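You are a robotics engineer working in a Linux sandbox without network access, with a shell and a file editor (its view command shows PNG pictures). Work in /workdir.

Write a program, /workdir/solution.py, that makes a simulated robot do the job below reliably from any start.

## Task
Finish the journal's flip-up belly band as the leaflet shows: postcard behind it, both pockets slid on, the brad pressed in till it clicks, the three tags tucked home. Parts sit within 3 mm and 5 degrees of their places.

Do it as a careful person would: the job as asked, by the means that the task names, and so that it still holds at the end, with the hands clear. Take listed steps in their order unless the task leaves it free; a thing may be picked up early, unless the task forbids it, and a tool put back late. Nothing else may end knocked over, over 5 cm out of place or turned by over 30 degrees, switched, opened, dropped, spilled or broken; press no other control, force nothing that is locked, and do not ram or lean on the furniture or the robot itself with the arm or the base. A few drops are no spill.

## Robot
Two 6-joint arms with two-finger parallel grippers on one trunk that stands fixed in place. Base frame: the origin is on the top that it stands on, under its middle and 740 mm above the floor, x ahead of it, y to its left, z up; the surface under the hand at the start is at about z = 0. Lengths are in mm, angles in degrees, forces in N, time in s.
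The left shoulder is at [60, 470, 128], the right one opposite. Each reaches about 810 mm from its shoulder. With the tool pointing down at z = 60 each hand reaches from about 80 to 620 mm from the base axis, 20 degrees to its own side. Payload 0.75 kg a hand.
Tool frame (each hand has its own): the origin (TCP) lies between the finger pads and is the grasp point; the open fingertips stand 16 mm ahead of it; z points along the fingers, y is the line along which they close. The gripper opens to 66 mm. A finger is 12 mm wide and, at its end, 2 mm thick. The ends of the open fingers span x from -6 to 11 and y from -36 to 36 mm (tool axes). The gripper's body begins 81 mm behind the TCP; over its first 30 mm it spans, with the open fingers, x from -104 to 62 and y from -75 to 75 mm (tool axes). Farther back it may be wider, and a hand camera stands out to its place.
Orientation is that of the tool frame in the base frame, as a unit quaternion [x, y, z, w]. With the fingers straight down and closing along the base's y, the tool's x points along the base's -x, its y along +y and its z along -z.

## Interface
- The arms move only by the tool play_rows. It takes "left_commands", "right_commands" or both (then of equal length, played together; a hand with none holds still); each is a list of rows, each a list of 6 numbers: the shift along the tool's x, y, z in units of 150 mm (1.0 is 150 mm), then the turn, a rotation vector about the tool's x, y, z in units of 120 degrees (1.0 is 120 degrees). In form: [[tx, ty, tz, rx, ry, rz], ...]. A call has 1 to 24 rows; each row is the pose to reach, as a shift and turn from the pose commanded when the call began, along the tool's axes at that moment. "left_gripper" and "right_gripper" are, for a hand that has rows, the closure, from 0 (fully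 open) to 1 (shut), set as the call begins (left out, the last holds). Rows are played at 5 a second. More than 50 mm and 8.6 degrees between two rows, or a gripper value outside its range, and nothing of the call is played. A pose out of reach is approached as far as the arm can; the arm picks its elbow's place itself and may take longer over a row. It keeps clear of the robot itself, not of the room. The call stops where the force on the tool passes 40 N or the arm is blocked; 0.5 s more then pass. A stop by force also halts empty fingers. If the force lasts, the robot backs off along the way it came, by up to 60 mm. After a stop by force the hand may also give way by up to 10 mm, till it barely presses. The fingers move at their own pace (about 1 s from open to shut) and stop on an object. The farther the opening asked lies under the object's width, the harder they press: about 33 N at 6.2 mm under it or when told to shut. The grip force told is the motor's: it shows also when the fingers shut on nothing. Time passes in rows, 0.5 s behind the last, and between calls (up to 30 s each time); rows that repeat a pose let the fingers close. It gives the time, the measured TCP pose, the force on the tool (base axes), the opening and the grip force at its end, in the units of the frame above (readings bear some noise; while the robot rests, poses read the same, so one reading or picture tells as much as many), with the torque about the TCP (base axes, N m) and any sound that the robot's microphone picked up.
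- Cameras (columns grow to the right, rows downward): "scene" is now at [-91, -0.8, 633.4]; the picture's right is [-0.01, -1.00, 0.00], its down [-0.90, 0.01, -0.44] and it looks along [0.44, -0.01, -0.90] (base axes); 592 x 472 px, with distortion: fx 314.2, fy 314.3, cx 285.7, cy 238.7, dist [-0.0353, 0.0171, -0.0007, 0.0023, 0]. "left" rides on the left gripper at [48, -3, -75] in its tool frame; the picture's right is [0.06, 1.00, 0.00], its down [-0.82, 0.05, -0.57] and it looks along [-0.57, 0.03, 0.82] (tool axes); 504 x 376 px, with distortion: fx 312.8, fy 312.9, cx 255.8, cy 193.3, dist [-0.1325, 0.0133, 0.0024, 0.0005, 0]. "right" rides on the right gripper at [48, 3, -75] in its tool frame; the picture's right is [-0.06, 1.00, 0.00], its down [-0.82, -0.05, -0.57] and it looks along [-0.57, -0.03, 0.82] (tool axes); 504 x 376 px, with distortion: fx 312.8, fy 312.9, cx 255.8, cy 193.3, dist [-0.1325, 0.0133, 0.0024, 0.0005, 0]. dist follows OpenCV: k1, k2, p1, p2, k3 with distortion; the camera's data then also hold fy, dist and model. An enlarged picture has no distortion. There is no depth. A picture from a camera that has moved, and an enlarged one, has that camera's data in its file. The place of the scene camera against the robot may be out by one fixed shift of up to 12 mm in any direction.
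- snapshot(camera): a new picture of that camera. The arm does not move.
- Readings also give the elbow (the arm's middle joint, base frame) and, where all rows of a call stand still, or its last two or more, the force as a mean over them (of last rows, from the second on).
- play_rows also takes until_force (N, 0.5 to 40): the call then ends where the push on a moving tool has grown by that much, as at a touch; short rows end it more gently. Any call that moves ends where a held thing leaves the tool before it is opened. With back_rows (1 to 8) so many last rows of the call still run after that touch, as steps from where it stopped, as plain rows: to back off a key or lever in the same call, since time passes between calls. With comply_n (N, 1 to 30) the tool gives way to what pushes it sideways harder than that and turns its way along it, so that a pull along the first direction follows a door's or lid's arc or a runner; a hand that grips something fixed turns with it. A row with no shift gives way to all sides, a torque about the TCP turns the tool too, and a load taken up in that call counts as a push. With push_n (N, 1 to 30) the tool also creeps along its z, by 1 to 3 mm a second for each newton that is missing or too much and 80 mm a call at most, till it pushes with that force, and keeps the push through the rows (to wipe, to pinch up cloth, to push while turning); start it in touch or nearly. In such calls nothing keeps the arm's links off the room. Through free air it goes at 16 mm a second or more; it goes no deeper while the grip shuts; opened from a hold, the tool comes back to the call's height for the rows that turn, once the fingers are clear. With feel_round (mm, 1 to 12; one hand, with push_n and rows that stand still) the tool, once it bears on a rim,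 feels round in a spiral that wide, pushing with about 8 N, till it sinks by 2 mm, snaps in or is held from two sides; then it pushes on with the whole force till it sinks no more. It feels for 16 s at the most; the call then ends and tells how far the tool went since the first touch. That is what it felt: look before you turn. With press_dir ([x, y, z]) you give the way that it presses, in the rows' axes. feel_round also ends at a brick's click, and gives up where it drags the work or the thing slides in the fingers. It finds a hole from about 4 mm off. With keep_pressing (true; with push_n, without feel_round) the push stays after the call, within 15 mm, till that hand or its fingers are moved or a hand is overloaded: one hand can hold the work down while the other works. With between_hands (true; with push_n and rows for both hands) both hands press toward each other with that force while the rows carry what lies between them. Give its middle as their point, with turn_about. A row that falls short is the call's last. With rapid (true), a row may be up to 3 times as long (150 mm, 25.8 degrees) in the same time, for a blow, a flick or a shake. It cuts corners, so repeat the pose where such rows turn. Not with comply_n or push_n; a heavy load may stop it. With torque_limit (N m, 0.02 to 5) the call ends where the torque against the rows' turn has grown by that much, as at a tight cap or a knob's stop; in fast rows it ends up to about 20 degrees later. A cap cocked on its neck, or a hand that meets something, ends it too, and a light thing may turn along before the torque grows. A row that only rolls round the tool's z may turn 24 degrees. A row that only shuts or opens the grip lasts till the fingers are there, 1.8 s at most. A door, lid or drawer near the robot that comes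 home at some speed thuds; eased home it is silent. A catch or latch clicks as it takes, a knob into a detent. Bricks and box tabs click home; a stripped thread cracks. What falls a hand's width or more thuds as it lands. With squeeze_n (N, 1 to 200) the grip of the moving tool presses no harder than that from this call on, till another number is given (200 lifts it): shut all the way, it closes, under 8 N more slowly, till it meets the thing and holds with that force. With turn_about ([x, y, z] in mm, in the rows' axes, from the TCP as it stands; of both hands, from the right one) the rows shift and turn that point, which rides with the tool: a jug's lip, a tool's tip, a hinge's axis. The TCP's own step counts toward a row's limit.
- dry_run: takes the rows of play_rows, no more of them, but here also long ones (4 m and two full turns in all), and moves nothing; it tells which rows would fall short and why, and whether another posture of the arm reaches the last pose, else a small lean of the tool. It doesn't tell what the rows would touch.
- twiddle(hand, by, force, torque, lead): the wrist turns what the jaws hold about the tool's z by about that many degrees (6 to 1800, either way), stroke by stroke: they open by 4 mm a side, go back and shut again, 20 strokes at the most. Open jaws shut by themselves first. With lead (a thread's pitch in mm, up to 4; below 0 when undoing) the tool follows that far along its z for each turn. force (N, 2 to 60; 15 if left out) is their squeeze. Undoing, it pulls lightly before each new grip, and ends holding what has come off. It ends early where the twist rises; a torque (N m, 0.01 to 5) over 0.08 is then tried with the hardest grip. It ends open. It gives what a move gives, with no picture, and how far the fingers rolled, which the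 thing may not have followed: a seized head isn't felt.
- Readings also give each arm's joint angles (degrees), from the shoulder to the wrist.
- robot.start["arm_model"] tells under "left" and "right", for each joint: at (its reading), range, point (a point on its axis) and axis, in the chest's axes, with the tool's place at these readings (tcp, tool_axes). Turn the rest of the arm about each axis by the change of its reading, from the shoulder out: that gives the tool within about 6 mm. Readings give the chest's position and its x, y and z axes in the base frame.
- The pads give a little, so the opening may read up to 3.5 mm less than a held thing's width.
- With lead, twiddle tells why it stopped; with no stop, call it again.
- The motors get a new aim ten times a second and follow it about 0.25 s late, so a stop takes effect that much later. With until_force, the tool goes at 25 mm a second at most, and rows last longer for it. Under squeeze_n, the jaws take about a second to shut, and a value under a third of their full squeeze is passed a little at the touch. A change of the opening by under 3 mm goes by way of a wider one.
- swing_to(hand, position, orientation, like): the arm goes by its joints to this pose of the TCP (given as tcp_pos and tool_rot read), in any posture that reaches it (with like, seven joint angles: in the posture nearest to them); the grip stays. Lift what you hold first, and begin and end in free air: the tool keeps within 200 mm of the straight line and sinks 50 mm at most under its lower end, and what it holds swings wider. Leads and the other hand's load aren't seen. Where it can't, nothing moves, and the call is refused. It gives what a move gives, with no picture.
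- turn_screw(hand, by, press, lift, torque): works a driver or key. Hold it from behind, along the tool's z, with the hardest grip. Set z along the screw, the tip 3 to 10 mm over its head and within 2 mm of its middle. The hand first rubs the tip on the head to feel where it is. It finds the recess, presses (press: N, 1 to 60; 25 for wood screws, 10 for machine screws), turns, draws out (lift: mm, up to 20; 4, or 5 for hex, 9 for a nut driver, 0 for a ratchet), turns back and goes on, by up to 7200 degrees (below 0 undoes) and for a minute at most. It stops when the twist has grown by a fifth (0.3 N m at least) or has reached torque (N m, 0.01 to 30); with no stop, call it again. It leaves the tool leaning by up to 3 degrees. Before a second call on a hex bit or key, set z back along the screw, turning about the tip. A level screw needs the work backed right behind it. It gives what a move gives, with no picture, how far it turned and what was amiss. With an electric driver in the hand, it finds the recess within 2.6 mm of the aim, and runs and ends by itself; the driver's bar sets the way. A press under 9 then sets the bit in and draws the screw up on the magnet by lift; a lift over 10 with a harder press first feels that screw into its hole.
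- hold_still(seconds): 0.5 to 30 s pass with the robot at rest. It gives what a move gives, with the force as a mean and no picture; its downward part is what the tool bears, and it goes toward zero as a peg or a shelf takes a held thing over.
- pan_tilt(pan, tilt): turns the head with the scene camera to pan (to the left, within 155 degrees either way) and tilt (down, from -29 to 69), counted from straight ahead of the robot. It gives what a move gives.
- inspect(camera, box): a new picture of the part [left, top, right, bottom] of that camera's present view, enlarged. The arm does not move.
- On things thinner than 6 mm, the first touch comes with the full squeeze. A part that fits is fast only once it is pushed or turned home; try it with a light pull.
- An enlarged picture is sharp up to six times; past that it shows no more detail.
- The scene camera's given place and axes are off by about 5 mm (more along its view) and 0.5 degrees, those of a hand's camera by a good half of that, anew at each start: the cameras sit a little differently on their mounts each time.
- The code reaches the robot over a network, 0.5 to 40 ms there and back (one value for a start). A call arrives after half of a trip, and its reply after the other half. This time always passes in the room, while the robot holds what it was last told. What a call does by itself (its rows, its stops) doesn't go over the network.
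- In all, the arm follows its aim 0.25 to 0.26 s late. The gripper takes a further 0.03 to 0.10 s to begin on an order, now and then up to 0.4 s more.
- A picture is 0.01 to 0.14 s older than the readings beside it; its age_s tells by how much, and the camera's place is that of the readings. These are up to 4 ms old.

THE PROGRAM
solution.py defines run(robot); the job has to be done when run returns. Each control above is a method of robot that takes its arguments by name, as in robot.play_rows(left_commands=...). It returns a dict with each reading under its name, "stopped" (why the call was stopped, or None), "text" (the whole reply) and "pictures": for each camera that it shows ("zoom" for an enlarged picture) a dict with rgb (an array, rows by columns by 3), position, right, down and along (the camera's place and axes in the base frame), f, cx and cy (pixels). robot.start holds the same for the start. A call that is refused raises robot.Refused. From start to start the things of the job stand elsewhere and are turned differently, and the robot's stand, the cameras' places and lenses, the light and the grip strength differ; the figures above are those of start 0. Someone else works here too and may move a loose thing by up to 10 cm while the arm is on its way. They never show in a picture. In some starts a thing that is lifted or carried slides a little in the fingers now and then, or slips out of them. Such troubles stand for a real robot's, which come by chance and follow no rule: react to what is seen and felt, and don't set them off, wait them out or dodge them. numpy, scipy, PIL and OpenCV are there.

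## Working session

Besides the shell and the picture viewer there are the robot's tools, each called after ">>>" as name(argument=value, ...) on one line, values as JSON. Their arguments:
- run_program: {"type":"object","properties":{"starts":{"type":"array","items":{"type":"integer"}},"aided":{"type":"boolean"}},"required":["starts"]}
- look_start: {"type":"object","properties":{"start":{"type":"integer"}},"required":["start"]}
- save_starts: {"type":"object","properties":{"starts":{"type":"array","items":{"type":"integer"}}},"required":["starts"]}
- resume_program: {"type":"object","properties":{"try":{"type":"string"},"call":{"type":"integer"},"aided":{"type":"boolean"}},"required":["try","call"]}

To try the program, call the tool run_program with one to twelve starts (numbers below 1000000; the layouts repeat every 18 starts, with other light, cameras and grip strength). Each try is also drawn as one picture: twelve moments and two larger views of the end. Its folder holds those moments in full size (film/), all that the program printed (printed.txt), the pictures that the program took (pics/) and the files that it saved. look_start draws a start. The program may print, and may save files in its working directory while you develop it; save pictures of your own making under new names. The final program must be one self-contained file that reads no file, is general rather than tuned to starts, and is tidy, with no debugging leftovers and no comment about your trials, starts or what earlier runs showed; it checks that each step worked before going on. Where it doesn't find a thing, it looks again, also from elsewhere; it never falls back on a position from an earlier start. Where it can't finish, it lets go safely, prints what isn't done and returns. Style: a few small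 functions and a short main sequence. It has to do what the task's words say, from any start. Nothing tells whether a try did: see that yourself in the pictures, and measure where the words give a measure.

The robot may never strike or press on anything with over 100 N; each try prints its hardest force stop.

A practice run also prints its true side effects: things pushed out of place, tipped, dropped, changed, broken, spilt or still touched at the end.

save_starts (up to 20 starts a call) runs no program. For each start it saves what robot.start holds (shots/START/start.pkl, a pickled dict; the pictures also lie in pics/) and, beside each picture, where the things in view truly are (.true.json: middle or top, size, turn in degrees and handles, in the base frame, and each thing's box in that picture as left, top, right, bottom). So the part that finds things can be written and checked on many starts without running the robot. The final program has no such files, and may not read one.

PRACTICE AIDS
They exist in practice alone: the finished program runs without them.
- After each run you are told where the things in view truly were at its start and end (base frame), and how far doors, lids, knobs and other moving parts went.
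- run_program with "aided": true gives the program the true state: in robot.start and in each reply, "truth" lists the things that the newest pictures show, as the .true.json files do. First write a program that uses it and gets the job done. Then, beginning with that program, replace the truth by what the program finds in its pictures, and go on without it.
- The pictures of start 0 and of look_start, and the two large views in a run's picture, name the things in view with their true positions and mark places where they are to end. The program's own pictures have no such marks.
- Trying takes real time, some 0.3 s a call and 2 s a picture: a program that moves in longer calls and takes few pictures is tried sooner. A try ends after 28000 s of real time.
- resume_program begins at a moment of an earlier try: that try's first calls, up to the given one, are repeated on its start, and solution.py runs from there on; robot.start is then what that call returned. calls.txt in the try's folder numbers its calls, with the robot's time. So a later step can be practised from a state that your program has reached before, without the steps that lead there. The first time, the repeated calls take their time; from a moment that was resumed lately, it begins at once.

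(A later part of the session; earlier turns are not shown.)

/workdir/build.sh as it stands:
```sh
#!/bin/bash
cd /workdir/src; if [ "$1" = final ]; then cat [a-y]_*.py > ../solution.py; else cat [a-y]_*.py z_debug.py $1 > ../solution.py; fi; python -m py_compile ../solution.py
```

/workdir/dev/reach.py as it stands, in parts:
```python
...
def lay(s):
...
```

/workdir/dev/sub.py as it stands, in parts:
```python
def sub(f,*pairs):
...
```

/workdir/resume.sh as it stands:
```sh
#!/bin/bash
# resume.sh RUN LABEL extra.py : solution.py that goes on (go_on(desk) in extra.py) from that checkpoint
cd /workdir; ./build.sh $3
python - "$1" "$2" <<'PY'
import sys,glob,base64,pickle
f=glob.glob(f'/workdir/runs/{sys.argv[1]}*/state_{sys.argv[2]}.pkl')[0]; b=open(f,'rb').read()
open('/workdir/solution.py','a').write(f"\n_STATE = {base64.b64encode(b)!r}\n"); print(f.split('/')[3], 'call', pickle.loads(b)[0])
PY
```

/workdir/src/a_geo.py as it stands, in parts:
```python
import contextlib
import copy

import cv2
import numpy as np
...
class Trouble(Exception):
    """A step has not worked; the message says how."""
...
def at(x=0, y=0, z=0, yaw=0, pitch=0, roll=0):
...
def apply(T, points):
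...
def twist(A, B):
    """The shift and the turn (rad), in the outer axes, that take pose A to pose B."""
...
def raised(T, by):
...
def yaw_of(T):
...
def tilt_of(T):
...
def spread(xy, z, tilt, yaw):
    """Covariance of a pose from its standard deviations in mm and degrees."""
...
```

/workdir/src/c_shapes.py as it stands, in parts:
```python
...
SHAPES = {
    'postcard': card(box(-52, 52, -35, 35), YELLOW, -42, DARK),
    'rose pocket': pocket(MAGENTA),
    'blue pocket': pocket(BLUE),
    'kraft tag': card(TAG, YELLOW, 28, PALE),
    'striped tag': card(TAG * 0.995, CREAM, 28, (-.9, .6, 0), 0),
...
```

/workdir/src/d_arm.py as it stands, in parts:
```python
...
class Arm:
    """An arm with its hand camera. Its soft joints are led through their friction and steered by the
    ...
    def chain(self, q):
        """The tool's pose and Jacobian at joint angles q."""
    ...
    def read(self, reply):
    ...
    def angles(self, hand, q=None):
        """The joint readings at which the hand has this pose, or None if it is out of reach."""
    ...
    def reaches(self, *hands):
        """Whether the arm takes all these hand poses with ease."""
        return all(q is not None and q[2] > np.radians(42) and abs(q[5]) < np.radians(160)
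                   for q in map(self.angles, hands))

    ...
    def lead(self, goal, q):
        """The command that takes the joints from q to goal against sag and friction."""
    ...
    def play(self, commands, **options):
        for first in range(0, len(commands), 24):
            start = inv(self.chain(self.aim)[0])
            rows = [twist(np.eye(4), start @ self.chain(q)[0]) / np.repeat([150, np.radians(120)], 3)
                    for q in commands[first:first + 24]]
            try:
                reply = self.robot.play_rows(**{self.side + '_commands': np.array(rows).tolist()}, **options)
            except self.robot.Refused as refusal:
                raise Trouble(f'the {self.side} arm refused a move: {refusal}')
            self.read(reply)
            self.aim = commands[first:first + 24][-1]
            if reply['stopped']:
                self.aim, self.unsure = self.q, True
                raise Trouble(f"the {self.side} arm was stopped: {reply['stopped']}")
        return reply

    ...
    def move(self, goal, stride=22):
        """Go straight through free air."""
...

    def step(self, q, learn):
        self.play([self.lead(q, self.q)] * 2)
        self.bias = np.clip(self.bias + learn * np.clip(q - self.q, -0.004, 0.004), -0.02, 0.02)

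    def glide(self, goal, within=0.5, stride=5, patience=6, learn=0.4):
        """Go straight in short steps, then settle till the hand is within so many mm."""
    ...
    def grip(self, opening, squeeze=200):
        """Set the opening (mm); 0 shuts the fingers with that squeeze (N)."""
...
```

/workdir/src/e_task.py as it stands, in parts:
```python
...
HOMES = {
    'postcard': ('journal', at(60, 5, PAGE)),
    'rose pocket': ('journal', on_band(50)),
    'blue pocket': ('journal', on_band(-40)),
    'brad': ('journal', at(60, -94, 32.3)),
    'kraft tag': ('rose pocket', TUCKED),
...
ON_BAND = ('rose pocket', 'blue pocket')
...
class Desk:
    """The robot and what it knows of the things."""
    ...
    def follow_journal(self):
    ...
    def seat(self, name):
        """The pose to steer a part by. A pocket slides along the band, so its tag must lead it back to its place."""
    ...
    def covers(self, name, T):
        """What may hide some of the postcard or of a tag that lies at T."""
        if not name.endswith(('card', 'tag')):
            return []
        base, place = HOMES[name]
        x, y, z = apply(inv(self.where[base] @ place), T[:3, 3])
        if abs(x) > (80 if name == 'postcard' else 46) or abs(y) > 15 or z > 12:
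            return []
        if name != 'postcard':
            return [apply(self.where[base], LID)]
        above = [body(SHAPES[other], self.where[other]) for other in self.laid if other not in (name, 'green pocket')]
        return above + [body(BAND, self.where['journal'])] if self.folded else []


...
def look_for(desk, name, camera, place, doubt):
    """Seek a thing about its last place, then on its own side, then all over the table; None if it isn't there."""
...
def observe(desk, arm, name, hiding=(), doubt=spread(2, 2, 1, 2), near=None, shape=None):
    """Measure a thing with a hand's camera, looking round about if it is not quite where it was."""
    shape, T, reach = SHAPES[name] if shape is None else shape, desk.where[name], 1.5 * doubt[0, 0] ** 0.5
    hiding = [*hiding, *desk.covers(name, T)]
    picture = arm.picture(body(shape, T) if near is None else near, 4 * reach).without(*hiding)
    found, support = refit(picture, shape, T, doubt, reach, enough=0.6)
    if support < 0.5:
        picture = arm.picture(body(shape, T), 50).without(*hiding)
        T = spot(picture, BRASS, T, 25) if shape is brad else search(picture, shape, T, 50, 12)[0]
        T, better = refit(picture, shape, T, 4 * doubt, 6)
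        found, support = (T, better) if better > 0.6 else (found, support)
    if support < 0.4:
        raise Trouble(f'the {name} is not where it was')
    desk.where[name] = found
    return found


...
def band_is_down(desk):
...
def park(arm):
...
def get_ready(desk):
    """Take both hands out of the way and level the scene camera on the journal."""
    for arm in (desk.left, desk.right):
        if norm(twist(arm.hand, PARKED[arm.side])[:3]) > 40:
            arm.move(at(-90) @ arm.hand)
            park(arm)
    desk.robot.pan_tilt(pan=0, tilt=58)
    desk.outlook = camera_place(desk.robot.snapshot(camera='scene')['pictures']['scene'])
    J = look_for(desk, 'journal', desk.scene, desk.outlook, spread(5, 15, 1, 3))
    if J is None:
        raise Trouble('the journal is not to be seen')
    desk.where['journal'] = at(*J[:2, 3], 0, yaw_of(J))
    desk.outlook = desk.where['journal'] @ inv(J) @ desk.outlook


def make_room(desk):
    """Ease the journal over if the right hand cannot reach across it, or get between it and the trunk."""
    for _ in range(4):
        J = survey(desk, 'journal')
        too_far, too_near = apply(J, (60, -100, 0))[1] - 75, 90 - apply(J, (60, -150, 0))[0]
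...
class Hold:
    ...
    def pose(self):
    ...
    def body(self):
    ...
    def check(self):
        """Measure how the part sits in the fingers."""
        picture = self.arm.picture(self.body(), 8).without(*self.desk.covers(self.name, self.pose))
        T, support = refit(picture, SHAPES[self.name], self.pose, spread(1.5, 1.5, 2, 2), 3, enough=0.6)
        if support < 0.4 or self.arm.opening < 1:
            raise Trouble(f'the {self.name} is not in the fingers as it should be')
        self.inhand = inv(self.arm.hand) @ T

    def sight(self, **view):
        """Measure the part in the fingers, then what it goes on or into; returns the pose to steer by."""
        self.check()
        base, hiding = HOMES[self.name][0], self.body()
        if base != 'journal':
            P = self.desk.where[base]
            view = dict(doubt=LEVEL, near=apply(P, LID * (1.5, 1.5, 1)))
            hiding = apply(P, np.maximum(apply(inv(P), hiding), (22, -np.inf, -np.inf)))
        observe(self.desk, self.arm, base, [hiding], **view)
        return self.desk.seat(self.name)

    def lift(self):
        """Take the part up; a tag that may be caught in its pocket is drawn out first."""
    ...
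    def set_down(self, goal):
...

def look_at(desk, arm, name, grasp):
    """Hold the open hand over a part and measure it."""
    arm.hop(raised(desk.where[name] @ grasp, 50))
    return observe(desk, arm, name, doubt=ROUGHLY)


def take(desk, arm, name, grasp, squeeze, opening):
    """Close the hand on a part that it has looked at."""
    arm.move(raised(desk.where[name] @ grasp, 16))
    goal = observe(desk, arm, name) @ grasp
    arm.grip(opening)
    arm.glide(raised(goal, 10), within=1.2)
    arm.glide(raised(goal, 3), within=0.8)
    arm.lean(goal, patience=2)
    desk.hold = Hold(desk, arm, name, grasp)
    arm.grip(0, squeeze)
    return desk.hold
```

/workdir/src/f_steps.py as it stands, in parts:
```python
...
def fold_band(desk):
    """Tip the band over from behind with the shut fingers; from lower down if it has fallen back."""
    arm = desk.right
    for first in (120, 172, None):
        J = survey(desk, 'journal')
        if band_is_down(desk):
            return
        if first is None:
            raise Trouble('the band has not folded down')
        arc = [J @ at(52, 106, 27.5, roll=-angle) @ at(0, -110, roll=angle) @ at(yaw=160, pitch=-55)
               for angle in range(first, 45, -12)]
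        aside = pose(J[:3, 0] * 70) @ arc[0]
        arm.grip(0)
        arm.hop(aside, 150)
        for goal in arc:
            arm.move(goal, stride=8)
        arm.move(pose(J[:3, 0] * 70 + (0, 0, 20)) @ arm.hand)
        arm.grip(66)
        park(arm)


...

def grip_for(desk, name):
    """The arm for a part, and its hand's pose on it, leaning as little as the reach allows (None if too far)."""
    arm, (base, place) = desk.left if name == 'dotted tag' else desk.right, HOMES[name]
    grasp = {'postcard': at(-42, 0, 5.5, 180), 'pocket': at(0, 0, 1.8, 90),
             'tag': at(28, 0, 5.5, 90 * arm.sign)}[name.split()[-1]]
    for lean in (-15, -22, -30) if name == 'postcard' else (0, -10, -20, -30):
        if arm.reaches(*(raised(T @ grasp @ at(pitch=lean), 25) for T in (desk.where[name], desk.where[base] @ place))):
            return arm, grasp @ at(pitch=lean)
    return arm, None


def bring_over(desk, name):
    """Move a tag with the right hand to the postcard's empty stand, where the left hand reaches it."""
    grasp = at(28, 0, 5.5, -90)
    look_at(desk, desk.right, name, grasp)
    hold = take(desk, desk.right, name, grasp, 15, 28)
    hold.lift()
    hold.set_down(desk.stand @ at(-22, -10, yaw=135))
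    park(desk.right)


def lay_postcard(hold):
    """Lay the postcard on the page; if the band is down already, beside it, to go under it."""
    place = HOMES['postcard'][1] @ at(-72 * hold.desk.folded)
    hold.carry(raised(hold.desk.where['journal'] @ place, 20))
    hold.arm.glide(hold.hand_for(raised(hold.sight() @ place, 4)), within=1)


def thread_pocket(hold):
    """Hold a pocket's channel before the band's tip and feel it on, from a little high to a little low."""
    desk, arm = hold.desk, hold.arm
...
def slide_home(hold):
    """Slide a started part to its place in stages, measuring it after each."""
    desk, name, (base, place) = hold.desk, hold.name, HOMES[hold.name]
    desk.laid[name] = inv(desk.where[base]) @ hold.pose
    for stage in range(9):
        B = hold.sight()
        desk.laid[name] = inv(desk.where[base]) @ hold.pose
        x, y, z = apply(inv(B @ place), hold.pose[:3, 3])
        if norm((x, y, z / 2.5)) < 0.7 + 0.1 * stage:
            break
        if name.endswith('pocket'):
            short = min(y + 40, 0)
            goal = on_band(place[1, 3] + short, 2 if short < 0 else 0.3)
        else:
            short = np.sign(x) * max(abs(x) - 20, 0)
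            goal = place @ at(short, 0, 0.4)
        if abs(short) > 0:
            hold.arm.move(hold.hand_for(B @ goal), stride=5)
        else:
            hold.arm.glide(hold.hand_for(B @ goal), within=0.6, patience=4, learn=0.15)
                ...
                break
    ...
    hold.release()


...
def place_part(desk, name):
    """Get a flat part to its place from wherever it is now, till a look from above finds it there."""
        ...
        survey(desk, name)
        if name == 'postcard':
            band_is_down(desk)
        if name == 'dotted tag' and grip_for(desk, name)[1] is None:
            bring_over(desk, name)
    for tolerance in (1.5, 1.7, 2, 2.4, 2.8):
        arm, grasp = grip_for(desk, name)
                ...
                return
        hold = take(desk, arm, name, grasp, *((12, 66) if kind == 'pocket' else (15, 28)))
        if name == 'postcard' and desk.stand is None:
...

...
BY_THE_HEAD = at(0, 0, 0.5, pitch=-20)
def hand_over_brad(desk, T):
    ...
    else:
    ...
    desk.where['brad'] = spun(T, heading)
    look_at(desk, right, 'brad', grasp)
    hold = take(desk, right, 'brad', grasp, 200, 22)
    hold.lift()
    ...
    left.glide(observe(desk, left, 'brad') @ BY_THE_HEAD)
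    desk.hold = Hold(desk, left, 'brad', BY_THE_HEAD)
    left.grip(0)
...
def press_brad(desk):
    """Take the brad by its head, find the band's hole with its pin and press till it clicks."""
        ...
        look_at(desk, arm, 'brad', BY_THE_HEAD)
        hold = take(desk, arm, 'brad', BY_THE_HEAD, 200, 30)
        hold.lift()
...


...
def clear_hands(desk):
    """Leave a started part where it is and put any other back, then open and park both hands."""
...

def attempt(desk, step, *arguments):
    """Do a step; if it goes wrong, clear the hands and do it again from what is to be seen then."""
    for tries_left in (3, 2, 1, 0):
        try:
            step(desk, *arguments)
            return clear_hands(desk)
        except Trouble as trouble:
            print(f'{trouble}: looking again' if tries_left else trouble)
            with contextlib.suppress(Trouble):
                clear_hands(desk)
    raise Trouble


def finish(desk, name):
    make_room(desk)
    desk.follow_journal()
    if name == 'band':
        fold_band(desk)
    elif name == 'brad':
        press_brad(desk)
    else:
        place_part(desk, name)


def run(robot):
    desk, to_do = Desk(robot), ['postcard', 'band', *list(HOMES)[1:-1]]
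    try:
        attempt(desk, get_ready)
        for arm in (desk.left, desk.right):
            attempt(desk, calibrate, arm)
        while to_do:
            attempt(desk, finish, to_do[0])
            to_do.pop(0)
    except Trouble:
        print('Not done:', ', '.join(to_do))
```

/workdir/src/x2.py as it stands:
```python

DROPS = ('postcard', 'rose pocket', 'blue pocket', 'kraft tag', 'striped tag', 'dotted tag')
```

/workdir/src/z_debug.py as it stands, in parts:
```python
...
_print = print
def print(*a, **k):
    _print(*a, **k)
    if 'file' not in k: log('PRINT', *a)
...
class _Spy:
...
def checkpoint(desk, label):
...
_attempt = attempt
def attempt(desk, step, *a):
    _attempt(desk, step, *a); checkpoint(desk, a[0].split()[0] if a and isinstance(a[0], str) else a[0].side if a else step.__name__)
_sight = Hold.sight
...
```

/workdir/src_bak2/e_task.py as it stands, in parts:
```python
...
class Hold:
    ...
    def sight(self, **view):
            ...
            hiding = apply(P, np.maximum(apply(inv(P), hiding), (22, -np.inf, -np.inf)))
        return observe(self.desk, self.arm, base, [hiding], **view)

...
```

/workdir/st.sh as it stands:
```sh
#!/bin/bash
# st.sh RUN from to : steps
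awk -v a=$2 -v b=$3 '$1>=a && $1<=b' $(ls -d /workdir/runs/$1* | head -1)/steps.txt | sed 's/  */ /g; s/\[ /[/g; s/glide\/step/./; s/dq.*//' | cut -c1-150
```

View /workdir/pics/a.png

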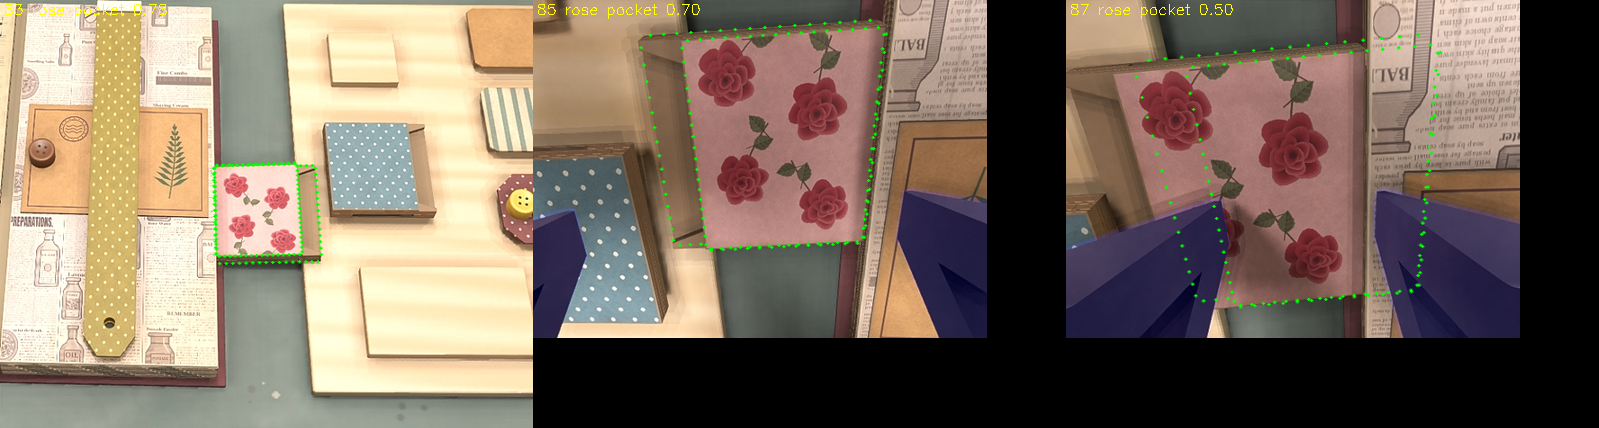

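```bash
cd /workdir; grep NOTE runs/037_start4/log.txt | cut -c1-420; sed -n '178,184p' runs/037_start4/calls.txt; cat dev/reach.py | head -30; ./st.sh 037_start4 168 173 | cut -c1-100
```

```text
178 191.9 s play_rows
179 193.7 s play_rows
180 194.4 s play_rows
181 194.5 s inspect
182 194.5 s inspect
183 194.6 s inspect
184 194.8 s inspect
exec(open('/workdir/dev/t.py').read())
exec(open('/workdir/src/d_arm.py').read())
class R: pass
def lay(s):
    r=R(); r.start=pickle.load(open(f'/workdir/shots/{s}/start.pkl','rb'))
    tr={}
    for f in glob.glob(f'/workdir/shots/{s}/pics/*.true.json'):
        import json
        for t in json.load(open(f))['things']: tr[t['name']]=t
    P={}
    for n,m in TN.items():
        if m in tr: t=tr[m]; P[n]=at(*t['centre'][:2],t['foot_top_z'][0],t.get('yaw',0)+(180 if n=='dotted tag' else 0))
    return r,P,tr
def elbow(arm,H):
    q=arm.angles(H); return -1 if q is None else int(np.degrees(q[2]))
if __name__=='__main__':
    for s in range(18):
        r,P,tr=lay(s); a=Arm(r,'right'); l=Arm(r,'left'); J=P['journal']
        if s==0: print(np.degrees(a.range), np.degrees(l.range))
        st=J@at(60,-146,27)
        out=[]
        for pitch in (15,0,-15,-25):
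            g=at(0,0,1.8,90,pitch)
            out.append([elbow(a,P['rose pocket']@g),elbow(a,J@at(60,-146,25.5)@g),elbow(a,J@at(60,50,25.5)@g)])
        print(s,desc(J)[[0,1,3]],'start',st[:2,3].round(),out,'left',[elbow(l,J@at(60,v,25.5)@at(0,0,1.8,90,0)) for v in (-146,50)])
168 r fold_band/grip at [190. -429.6 248.9 30.4 -0.3 0.8] w 0.0 g 24 F [-0.9 0.9 -1.9]
169 r hop/move at [403. -40.2 152. 66.2 -55.4 0. ] w 0.0 g 25 F [-2.5 -3. 0.3]
170 r hop/move at [403. -40.4 124.1 66.4 -55.1 -0.3] w 0.0 g 25 F [0.1 -0.2 0.4]
171 r fold_band/move at [406.8 30.5 124.8 66.4 -55.2 -0.5] w 0.0 g 25 F [-2.2 -3.4 1. ]
172 r fold_band/move at [387.1 32.2 136.7 66.4 -55.3 -0.4] w 0.0 g 25 F [3.8 3.9 -1.3]
173 r fold_band/move at [363.5 34.4 141.3 66.6 -55.4 -0.6] w 0.0 g 25 F [3.2 3.9 -2.3]
```

```bash
cd /workdir; cat > src/x1.py <<'E'

_play2 = _Spy.__getattr__
def _ga(s, n):
    c = _play2(s, n)
    def call(**k):
        r = c(**k)
        if n == 'play_rows' and 178 <= _calls[0] <= 180: _print(_calls[0], len(k.get('right_commands', [])), repr(r['stopped']), r['text'][:420], file=_log, flush=True)
        return r
    return call
_Spy.__getattr__ = _ga
def go_on(desk):
    make_room(desk); fold_band(desk)
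E
./resume.sh 037_start4 postcard x1.py
```

```text
037_start4 call 162
```

>>> resume_program(try="037_start4", call=162, aided=true)

```text
start 4: the program ran to its end; ended at 198 s after 22 calls; force stops 0; side effects: none; picture: runs/038_start4/film.png
truly, at the start (base frame, mm): open journal middle [248.0, 86.0, 14.0], turned -93.0 degrees; fern postcard middle [175.0, -188.0, 20.0], turned -85.0 degrees; rose pocket middle [334.0, -145.0, 20.0], turned -85.0 degrees; blue pocket middle [254.0, -152.0, 20.0], turned -85.0 degrees; kraft button tag middle [357.0, -248.0, 20.0], turned -85.0 degrees; striped button tag middle [299.0, -253.0, 20.0], turned -85.0 degrees; dotted button tag middle [241.0, -258.0, 20.0], turned -85.0 degrees; brass brad middle [172.0, -289.0, 20.0], turned -85.0 degrees; belly band middle [361.0, 19.0, 132.0], turned to 97.0 degrees (shut 0.0, open 150.0); belly band leaflet middle [501.0, 211.0, 133.0], turned -93.0 degrees; ephemera board middle [259.0, -211.0, 10.0], turned -85.0 degrees
truly, at the end (base frame, mm): open journal middle [248.0, 86.0, 14.0], turned -93.0 degrees; fern postcard middle [249.0, 27.0, 27.0], turned -94.0 degrees; rose pocket middle [334.0, -145.0, 20.0], turned -85.0 degrees; blue pocket middle [254.0, -152.0, 20.0], turned -85.0 degrees; kraft button tag middle [357.0, -248.0, 20.0], turned -85.0 degrees; striped button tag middle [299.0, -253.0, 20.0], turned -85.0 degrees; dotted button tag middle [241.0, -258.0, 20.0], turned -85.0 degrees; brass brad middle [172.0, -289.0, 20.0], turned -85.0 degrees; pink toddler t-shirt middle [288.0, 555.0, 23.0]; ephemera board middle [259.0, -211.0, 10.0], turned -85.0 degrees; belly band leaflet middle [501.0, 211.0, 133.0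], turned -93.0 degrees; belly band middle [244.0, 27.0, 28.0], turned to -0.0 degrees (shut 0.0, open 150.0)
truly, parts that move: belly band turns from 0 (shut) to 150 (open) degrees: 97 at the start, -0 to 97.2 on the way, -0 at the end
END fern -1.1,-0.9,0,-1; rose -; blue -; brass -; kraft -; striped -; dotted - calls 183
```

```bash
cd /workdir; grep -E '^1(78|79|80) ' -A8 runs/038_start4/log.txt | cut -c1-300 | grep -v -E '^(left|right)_|^time' | head -20; tail -3 runs/038_start4/steps.txt | cut -c1-100; tail -6 runs/038_start4/calls.txt
```

```text
178 5 None time: 191.3
--
179 2 None time: 193.1
--
180 21 None time: 198.1
178 r fold_band/move at [279.1 -32.7 133.5  66.7 -55.   -1.3] w 0.0 g 26 F [ 1.2  4.7 -1.8]
179 r fold_band/grip at [278.6 -32.6 133.6  66.4 -55.2  -0.8] w 65.8 g 0 F [ 2.2  2.9 -0.7]
180 r park/move at [ 192.1 -427.6  248.2   30.6   -0.3    0.7] w 65.8 g 0 F [-2.1 -0.2 -3.2]
179 193.1 s play_rows
180 198.1 s play_rows
181 198.2 s inspect
182 198.2 s inspect
183 198.3 s inspect
184 198.4 s snapshot
```

```bash
cd /workdir; cat > solution.py <<'E'
def run(robot):
    print(repr(robot.start['stopped']), [l for l in robot.start['text'].split('\n') if not l.startswith(('left', 'chest', 'head'))])
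E
```

```text
(no output)
```

>>> resume_program(try="037_start4", call=180, aided=true)

```text
start 4: the program ran to its end; ended at 194 s after 0 calls; force stops 0; side effects: none; picture: runs/039_start4/film.png
truly, at the start (base frame, mm): open journal middle [248.0, 86.0, 14.0], turned -93.0 degrees; fern postcard middle [175.0, -188.0, 20.0], turned -85.0 degrees; rose pocket middle [334.0, -145.0, 20.0], turned -85.0 degrees; blue pocket middle [254.0, -152.0, 20.0], turned -85.0 degrees; kraft button tag middle [357.0, -248.0, 20.0], turned -85.0 degrees; striped button tag middle [299.0, -253.0, 20.0], turned -85.0 degrees; dotted button tag middle [241.0, -258.0, 20.0], turned -85.0 degrees; brass brad middle [172.0, -289.0, 20.0], turned -85.0 degrees; belly band middle [361.0, 19.0, 132.0], turned to 97.0 degrees (shut 0.0, open 150.0); belly band leaflet middle [501.0, 211.0, 133.0], turned -93.0 degrees; ephemera board middle [259.0, -211.0, 10.0], turned -85.0 degrees
truly, at the end (base frame, mm): open journal middle [248.0, 86.0, 14.0], turned -93.0 degrees; fern postcard middle [249.0, 27.0, 27.0], turned -94.0 degrees; rose pocket middle [334.0, -145.0, 20.0], turned -85.0 degrees; blue pocket middle [254.0, -152.0, 20.0], turned -85.0 degrees; kraft button tag middle [357.0, -248.0, 20.0], turned -85.0 degrees; striped button tag middle [299.0, -253.0, 20.0], turned -85.0 degrees; dotted button tag middle [241.0, -258.0, 20.0], turned -85.0 degrees; brass brad middle [172.0, -289.0, 20.0], turned -85.0 degrees; belly band middle [244.0, 27.0, 28.0], turned to -0.0 degrees (shut 0.0, open 150.0); ephemera board middle [259.0, -211.0, 10.0], turned -85.0 degrees; pink toddler t-shirt middle [288.0, 555.0, 23.0]; belly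 band leaflet middle [501.0, 211.0, 133.0], turned -93.0 degrees
truly, parts that move: belly band turns from 0 (shut) to 150 (open) degrees: 97 at the start, -0 to 97.2 on the way, -0 at the end
None ['time: 193.6', 'right_tcp_pos: [282.4, -60.9, 149.5]', 'right_tool_rot: [-0.442, 0.766, 0.263, 0.386]', 'right_ft_force: [1.8, 3.6, -1.2]', 'right_torque: [0.0, -0.06, -0.03]', 'right_grip_width: 65.4', 'right_grip_force: 0.0', 'right_joint angles: [60.0, -1.4, 0.0, 125.3, 81.6, 3.5, -79.8]', 'right_elbow: [86.8, -424.5, 427.4]', "right hand out of reach, approached as far as the arm can: row 1 (row 1: the arm can't take that pose from this posture; short by 18.0 mm and 3.0 degrees)", "right joints allow a turn about the tool's z of: [260.0, -110.0]"]
```

```bash
cd /workdir; cat > dev/r3.py <<'E'
__name__='x'
exec(open('/workdir/dev/reach.py').read())
for s in range(18):
    r,P,tr=lay(s); a=Arm(r,'right'); J=P['journal']
    near=90-apply(J,(60,-150,0))[0]
    if near>0: J=J@at(0,near+6)
    out=[]
    for yaw,pitch in ((160,-55),(180,-55),(195,-55),(140,-55),(180,-48)):
        o=[]
        for first in (120,172):
            arc=[J@at(52,106,27.5,roll=-g)@at(0,-110,roll=g)@at(yaw=yaw,pitch=pitch) for g in range(first,45,-12)]
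            arc+=[pose(J[:3,0]*70)@arc[0],pose(J[:3,0]*70+(0,0,20))@arc[-1]]
            qs=[a.angles(h) for h in arc]
            o.append('--' if any(q is None for q in qs) else f"{np.degrees(min(abs(q[4]) for q in qs)):.0f}/{np.degrees(min(q[2] for q in qs)):.0f}")
        out.append(' '.join(o))
    print(s,round(yaw_of(J)),' | '.join(out))
print(np.degrees(a.range).round().tolist())
E
python dev/r3.py
```

```text
0 -102 5/97 5/94 | 17/91 17/85 | 34/81 35/73 | 14/96 11/94 | 21/85 22/80
1 -91 4/98 5/91 | 28/88 28/80 | 44/76 45/65 | 2/99 2/95 | 29/83 30/75
2 -106 4/109 4/107 | 10/105 11/101 | 27/97 28/92 | 20/106 17/106 | 14/100 15/97
3 -85 14/82 15/72 | 37/68 38/53 | 54/49 -- | 5/87 5/79 | 38/62 40/47
4 -93 1/95 2/89 | 24/86 25/78 | 41/74 42/63 | 6/96 4/92 | 27/80 28/73
5 -98 2/101 1/97 | 19/94 20/88 | 36/84 37/76 | 10/100 9/98 | 22/89 23/83
6 -99 3/103 2/99 | 18/96 19/90 | 36/86 36/79 | 11/102 10/100 | 21/91 22/86
7 -95 1/100 0/95 | 23/92 24/85 | 40/81 41/71 | 6/100 6/97 | 25/86 26/80
8 -61 39/43 -- | -- -- | -- -- | 16/63 17/43 | -- --
9 -97 1/104 2/99 | 21/96 22/90 | 39/86 39/78 | 7/104 7/101 | 23/91 24/86
10 -98 2/102 1/97 | 19/95 20/88 | 37/85 37/77 | 10/101 9/99 | 22/89 23/84
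11 -85 11/94 12/86 | 35/82 36/71 | 51/68 52/53 | 7/98 4/92 | 35/77 36/67
12 -93 5/90 6/83 | 29/80 30/70 | 46/66 47/52 | 4/92 2/87 | 31/74 32/65
13 -82 13/82 14/73 | 36/69 37/55 | 53/50 -- | 7/87 7/79 | 37/62 39/48
14 -102 7/102 7/99 | 14/96 14/92 | 31/88 32/81 | 16/99 13/98 | 18/91 19/87
15 -78 22/69 23/54 | 45/48 -- | -- -- | 3/77 4/66 | 47/39 --
16 -106 4/109 4/107 | 10/104 10/101 | 27/97 28/92 | 20/105 17/105 | 14/99 15/96
17 -84 15/82 16/72 | 38/67 39/52 | 55/48 -- | 4/87 4/79 | 40/61 41/46
[[-175.0, 175.0], [-104.0, 70.0], [2.0, 178.0], [-175.0, 175.0], [-105.0, 126.0], [-175.0, 175.0]]
```

```bash
cd /workdir; python - <<'E'
exec(open('dev/sub.py').read())
sub('d_arm.py',
("""        return all(q is not None and q[2] > np.radians(42) and abs(q[5]) < np.radians(160)
""","""        return all(q is not None and q[2] > np.radians(42) and q[4] > np.radians(14) and abs(q[5]) < np.radians(160)
"""),
("""            if reply['stopped']:
                self.aim, self.unsure = self.q, True
                raise Trouble(f"the {self.side} arm was stopped: {reply['stopped']}")""",
"""            if reply['stopped'] or 'out of reach' in reply['text']:
                self.aim, self.unsure = self.q, True
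                raise Trouble(f"the {self.side} arm was stopped ({reply['stopped'] or 'out of reach'})")"""),
("""    def step(self, q, learn):
        self.play([self.lead(q, self.q)] * 2)
""","""    def step(self, q, learn):
        self.play([self.lead(q, self.q)] * 2)
        if norm(twist(self.chain(q)[0], self.chain(self.q)[0])[:3]) > (5.5 if learn else 9):
            raise Trouble(f'the {self.side} hand has met something')
"""))
sub('e_task.py',
("""        picture = self.arm.picture(self.body(), 8)""","""        if self.arm.opening < 1 or self.arm.grasp < 4:
            raise Trouble(f'the {self.name} is not in the fingers')
        picture = self.arm.picture(self.body(), 8)"""),
("""        if support < 0.4 or self.arm.opening < 1:
            raise Trouble(f'the {self.name} is not in the fingers as it should be')""","""        if support < 0.4:
            raise Trouble(f'the {self.name} sits badly in the fingers')"""),
("""        observe(self.desk, self.arm, base, [hiding], **view)
        return self.desk.seat(self.name)""","""        return observe(self.desk, self.arm, base, [hiding], **view)"""),
("returns the pose to steer by.","returns the pose of that."),
("""    arm.move(raised(desk.where[name] @ grasp, 16))
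    goal = observe(desk, arm, name) @ grasp
    arm.grip(opening)
    arm.glide(raised(goal, 10), within=1.2)
    arm.glide(raised(goal, 3), within=0.8)
    arm.lean(goal, patience=2)
""","""    arm.grip(opening)
    arm.move(desk.where[name] @ grasp @ at(z=18))
    goal = observe(desk, arm, name) @ grasp
    arm.glide(goal @ at(z=10), within=1.2)
    arm.glide(goal @ at(z=3), within=0.8)
    arm.lean(goal, patience=2)
    if (inv(goal) @ arm.hand)[2, 3] > 3:
        raise Trouble(f'the fingers do not get down to the {name}')
""".replace("    arm.grip(opening)\n    arm.move(desk.where[name] @ grasp @ at(z=18))\n    goal = observe(desk, arm, name) @ grasp\n","    arm.move(desk.where[name] @ grasp @ at(z=18))\n    goal = observe(desk, arm, name) @ grasp\n    arm.grip(opening)\n")),
("""def look_at(desk, arm, name, grasp):""",'''def has_room(desk, name, grasp, opening):
    """Whether the open fingers, at this pose on a part, keep off the journal and the other parts."""
    tips = apply(desk.where[name] @ grasp, [(x, side * (opening / 2 + y), z) for x in (-9, 9) for side in (-1, 1)
                                            for y, z in ((0, 0), (5, 0), (9, 10), (13, 20))])
    for other in set(desk.where) - {name, 'brad', 'green pocket'}:
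        shape, points = SHAPES[other], apply(inv(desk.where[other]), tips)
        inside = (abs(points[:, :2]) < shape[:, :2].max(0)).all(1)
        if (inside & (points[:, 2] < np.median(shape[:, 2]) - 2.5)).any():
            return False
    return True


def look_at(desk, arm, name, grasp):'''))
s=open('src/f_steps.py').read()
a=s.index("        arc = [J @"); b=s.index("        aside =")
s=s[:a]+'''        points = [apply(J @ at(52, 106, 27.5, roll=-angle), (0, -110, 0)) for angle in range(first, 45, -12)]
        arcs = [[at(*point, heading, -55) for point in points] for heading in (90, 80, 70)]
        arc = next((arc for arc in arcs if arm.reaches(*arc)), arcs[0])
'''+s[b:]
a=s.index("def grip_for"); b=s.index("def lay_postcard")
s=s[:a]+'''def grip_for(desk, name):
    """The arm for a part, and its hand's pose on it, leaning as little as the reach allows (None if too far)."""
    arm, (base, place) = desk.left if name == 'dotted tag' else desk.right, HOMES[name]
    grasp = {'postcard': at(-42, 0, 5.5, 180), 'pocket': at(0, 0, 1.8, 90),
             'tag': at(28, 0, 5.5, 90 * arm.sign)}[name.split()[-1]]
    for lean in (-15, -22, -30) if name == 'postcard' else (0, -10, -20, -30):
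        if arm.reaches(*(raised(T @ grasp @ at(pitch=lean), 25) for T in (desk.where[name], desk.where[base] @ place))):
            return arm, grasp @ at(pitch=lean)
    return arm, None


def bring_over(desk, name):
    """Move a pocket or a tag that is out of reach or hemmed in to the postcard's empty stand."""
    goal = desk.stand @ (at(-22, -10, yaw=135) if name == 'dotted tag' else at())
    if name.endswith('tag'):
        grasps = [at(28, 0, 5.5, yaw) for yaw in (-90, 90, 180, 0, 135, -135, 45, -45)]
    else:
        grasps = [at(x, 0, 6, yaw) for x in (-4, 8, -18) for yaw in (180, 0)] + [at(0, y, 3, 90) for y in (-17, 17)]
    for arm, lean, grasp in itertools.product((desk.right, desk.left), (0, -20), grasps):
        grasp = grasp @ at(pitch=lean)
        hands = [raised(T @ grasp, 25) for T in (desk.where[name], goal)]
        if arm.reaches(*hands) and tilt_of(hands[0]) < 35 and has_room(desk, name, grasp, opening_for(name)):
            look_at(desk, arm, name, grasp)
            hold = take(desk, arm, name, grasp)
            hold.lift()
            hold.set_down(goal)
            return park(arm)


'''+s[b:]
open('src/f_steps.py','w').write(s)
sub('a_geo.py',("import copy\n","import copy\nimport itertools\n"))
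sub('e_task.py',("def take(desk, arm, name, grasp, squeeze, opening):","def take(desk, arm, name, grasp):"),
("    arm.grip(opening)\n","    arm.grip(opening_for(name))\n"),("    arm.grip(0, squeeze)\n","    arm.grip(0, 200 if name == 'brad' else 12 if name in ON_BAND else 15)\n"),
("def has_room(desk, name, grasp, opening):","def opening_for(name):\n    return 66 if name in ON_BAND else 28\n\n\ndef has_room(desk, name, grasp):"),
("side * (opening / 2 + y), z) for x in (-9, 9) for side in (-1, 1)\n                                            for y, z","side * (opening_for(name) / 2 + y), z) for x in (-9, 9)\n                                            for side in (-1, 1) for y, z"))
sub('f_steps.py',("has_room(desk, name, grasp, opening_for(name))","has_room(desk, name, grasp)"),
("'brad', grasp, 200, 22)","'brad', grasp)"),("'brad', BY_THE_HEAD, 200, 30)","'brad', BY_THE_HEAD)"),
("take(desk, arm, name, grasp, *((12, 66) if kind == 'pocket' else (15, 28)))","take(desk, arm, name, grasp)"),
("""        if name == 'postcard':
            band_is_down(desk)
        if name == 'dotted tag' and grip_for(desk, name)[1] is None:
            bring_over(desk, name)
""","""        grasp = grip_for(desk, name)[1]
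        if name == 'postcard':
            band_is_down(desk)
        elif not desk.covers(name, desk.where[name]) and (grasp is None or not has_room(desk, name, grasp)):
            bring_over(desk, name)
"""),
("""        x, y, z = apply(inv(B @ place), hold.pose[:3, 3])
""","""        if abs((inv(place) @ desk.laid[name])[0, 3]) < 8:
            B = desk.seat(name)
        x, y, z = apply(inv(B @ place), hold.pose[:3, 3])
"""))
s=open('src/f_steps.py').read()
a=s.index("def attempt(")
s=s[:a]+'''def attempt(desk, step, *arguments):
    """Do a step; if it goes wrong, clear the hands and do it again from what is to be seen then."""
    for _ in range(6):
        try:
            step(desk, *arguments)
            clear_hands(desk)
            return True
        except Trouble as trouble:
            print(trouble)
            with contextlib.suppress(Trouble):
                clear_hands(desk)
    return False


def finish(desk, name):
    make_room(desk)
    desk.follow_journal()
    if name == 'band':
        fold_band(desk)
    elif name == 'brad':
        press_brad(desk)
    else:
        place_part(desk, name)


# The leaflet's order. A part that comes up again is looked at, and set right if later work has shifted it.
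STEPS = ['postcard', 'band', 'rose pocket', 'blue pocket', 'postcard', 'rose pocket', 'brad',
         'kraft tag', 'striped tag', 'dotted tag', 'postcard', 'kraft tag', 'striped tag']


def run(robot):
    desk, done = Desk(robot), {}
    if attempt(desk, get_ready) and all(attempt(desk, calibrate, arm) for arm in (desk.left, desk.right)):
        for name in STEPS:
            is_new = name not in done
            done[name] = attempt(desk, finish, name)
            if is_new and not done[name]:
                break
    missing = [name for name in dict.fromkeys(STEPS) if not done.get(name)]
    print('Not done: ' + ', '.join(missing) if missing else 'The belly band is finished.')
'''
open('src/f_steps.py','w').write(s)
sub('e_task.py',("""    desk.outlook = desk.where['journal'] @ inv(J) @ desk.outlook
""","""    desk.outlook = desk.where['journal'] @ inv(J) @ desk.outlook
    desk.follow_journal()
    for name in set(SHAPES) - {'journal', 'green pocket', 'brad'}:
        T = look_for(desk, name, desk.scene, desk.outlook, spread(5, 2, 1.5, 3))
        if T is not None:
            desk.where[name] = T
"""),
("""        if not name.endswith(('card', 'tag')):
            return []
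        base, place = HOMES[name]
""","""        base, place = HOMES.get(name, (None, None))
        if not name.endswith(('card', 'tag')) or base not in ('journal', *self.laid):
            return []
"""))
sub('z_debug.py',("    _attempt(desk, step, *a); checkpoint(desk, a[0].split()[0] if a and isinstance(a[0], str) else a[0].side if a else step.__name__)",
"""    ok = _attempt(desk, step, *a); label = a[0].split()[0] if a and isinstance(a[0], str) else a[0].side if a else step.__name__
    while label in _labels: label += '2'
    _labels.add(label); checkpoint(desk, label); return ok
_labels = set()"""),
("def print(*a, **k):\n    _print(*a, **k)","def print(*a, **k):\n    _print(*[str(x)[:70] if isinstance(x, Exception) else x for x in a], **k)"))
E
./build.sh x2.py
```

```text
(no output)
```

>>> run_program(starts=[1,4], aided=true)

```text
start 1: the program ran to its end; ended at 354 s after 320 calls; force stops 0; side effects: none; picture: runs/040_start1/film.png
truly, at the start (base frame, mm): open journal middle [245.0, 65.0, 14.0], turned -91.0 degrees; fern postcard middle [168.0, -175.0, 20.0], turned -90.0 degrees; rose pocket middle [330.0, -145.0, 20.0], turned -90.0 degrees; blue pocket middle [250.0, -145.0, 20.0], turned -90.0 degrees; kraft button tag middle [344.0, -250.0, 20.0], turned -90.0 degrees; striped button tag middle [286.0, -250.0, 20.0], turned -90.0 degrees; dotted button tag middle [228.0, -250.0, 20.0], turned -90.0 degrees; brass brad middle [157.0, -275.0, 20.0], turned -90.0 degrees; belly band middle [361.0, 4.0, 132.0], turned to 97.0 degrees (shut 0.0, open 150.0); belly band leaflet middle [507.0, 172.0, 133.0], turned -91.0 degrees; ephemera board middle [250.0, -205.0, 10.0], turned -90.0 degrees
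truly, at the end (base frame, mm): open journal middle [247.0, 65.0, 14.0], turned -91.0 degrees; fern postcard middle [252.0, 6.0, 27.0], turned -91.0 degrees; rose pocket middle [184.0, -65.0, 19.0], turned -91.0 degrees; blue pocket middle [250.0, -145.0, 20.0], turned -90.0 degrees; kraft button tag middle [344.0, -250.0, 20.0], turned -90.0 degrees; striped button tag middle [286.0, -250.0, 20.0], turned -90.0 degrees; dotted button tag middle [228.0, -250.0, 20.0], turned -90.0 degrees; brass brad middle [157.0, -275.0, 20.0], turned -90.0 degrees; pink toddler t-shirt middle [288.0, 556.0, 23.0]; ephemera board middle [250.0, -205.0, 10.0], turned -90.0 degrees; belly band leaflet middle [507.0, 172.0, 133.0], turned -91.0 degrees
truly, parts that move: belly band turns from 0 (shut) to 150 (open) degrees: 97 at the start, -0 to 97.2 on the way, -0 at the end
the postcard is not in the fingers
the postcard is not in the fingers
DROP postcard at 0.89
DROP rose pocket at 0.63
the rose pocket is not where it was
the rose pocket is not where it was
the rose pocket is not where it was
the rose pocket is not where it was
the rose pocket is not where it was
Not done: rose pocket, blue pocket, brad, kraft tag, striped tag, dotted tag
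END fern -1.1,1.0,0,0; rose -; blue -; brass -; kraft -; striped -; dotted - calls 319

start 4: the program ran to its end; ended at 901 s after 882 calls; force stops 0; side effects: none; picture: runs/040_start4/film.png
truly, at the start (base frame, mm): open journal middle [248.0, 86.0, 14.0], turned -93.0 degrees; fern postcard middle [175.0, -188.0, 20.0], turned -85.0 degrees; rose pocket middle [334.0, -145.0, 20.0], turned -85.0 degrees; blue pocket middle [254.0, -152.0, 20.0], turned -85.0 degrees; kraft button tag middle [357.0, -248.0, 20.0], turned -85.0 degrees; striped button tag middle [299.0, -253.0, 20.0], turned -85.0 degrees; dotted button tag middle [241.0, -258.0, 20.0], turned -85.0 degrees; brass brad middle [172.0, -289.0, 20.0], turned -85.0 degrees; belly band middle [361.0, 19.0, 132.0], turned to 97.0 degrees (shut 0.0, open 150.0); belly band leaflet middle [501.0, 211.0, 133.0], turned -93.0 degrees; ephemera board middle [259.0, -211.0, 10.0], turned -85.0 degrees
truly, at the end (base frame, mm): open journal middle [252.0, 91.0, 14.0], turned -93.0 degrees; fern postcard middle [253.0, 32.0, 27.0], turned -95.0 degrees; rose pocket middle [298.0, 29.0, 29.0], turned -93.0 degrees; blue pocket middle [208.0, 34.0, 29.0], turned -93.0 degrees; kraft button tag middle [298.0, 16.0, 35.0], turned -93.0 degrees; striped button tag middle [232.0, -92.0, 11.0], turned -91.0 degrees; dotted button tag middle [241.0, -259.0, 20.0], turned -85.0 degrees; brass brad middle [154.0, 37.0, 29.0], turned -86.0 degrees; pink toddler t-shirt middle [288.0, 555.0, 23.0]; ephemera board middle [259.0, -212.0, 10.0], turned -85.0 degrees; belly band leaflet middle [501.0, 211.0, 133.0], turned -93.0 degrees; belly band middle [247.0, 31.0, 28.0], turned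 to -0.0 degrees (shut 0.0, open 150.0)
truly, parts that move: belly band turns from 0 (shut) to 150 (open) degrees: 97 at the start, -0 to 97.5 on the way, -0 at the end
DROP postcard at 0.87
DROP rose pocket at 0.57
DROP blue pocket at 0.69
the blue pocket is not where it was
DROP kraft tag at 1.00
DROP striped tag at 0.73
the striped tag is not where it was
the striped tag is not where it was
the striped tag is not to be seen
the striped tag is not to be seen
the striped tag is not to be seen
Not done: striped tag, dotted tag
END fern -1.1,-0.9,0,-2; rose -0.5,-0.8,0,-0; blue -0.8,-1.0,0,-0; brass -0.9,-1.0,0,0; kraft -1.5,-0.1,0,-0; striped -; dotted - calls 881
```

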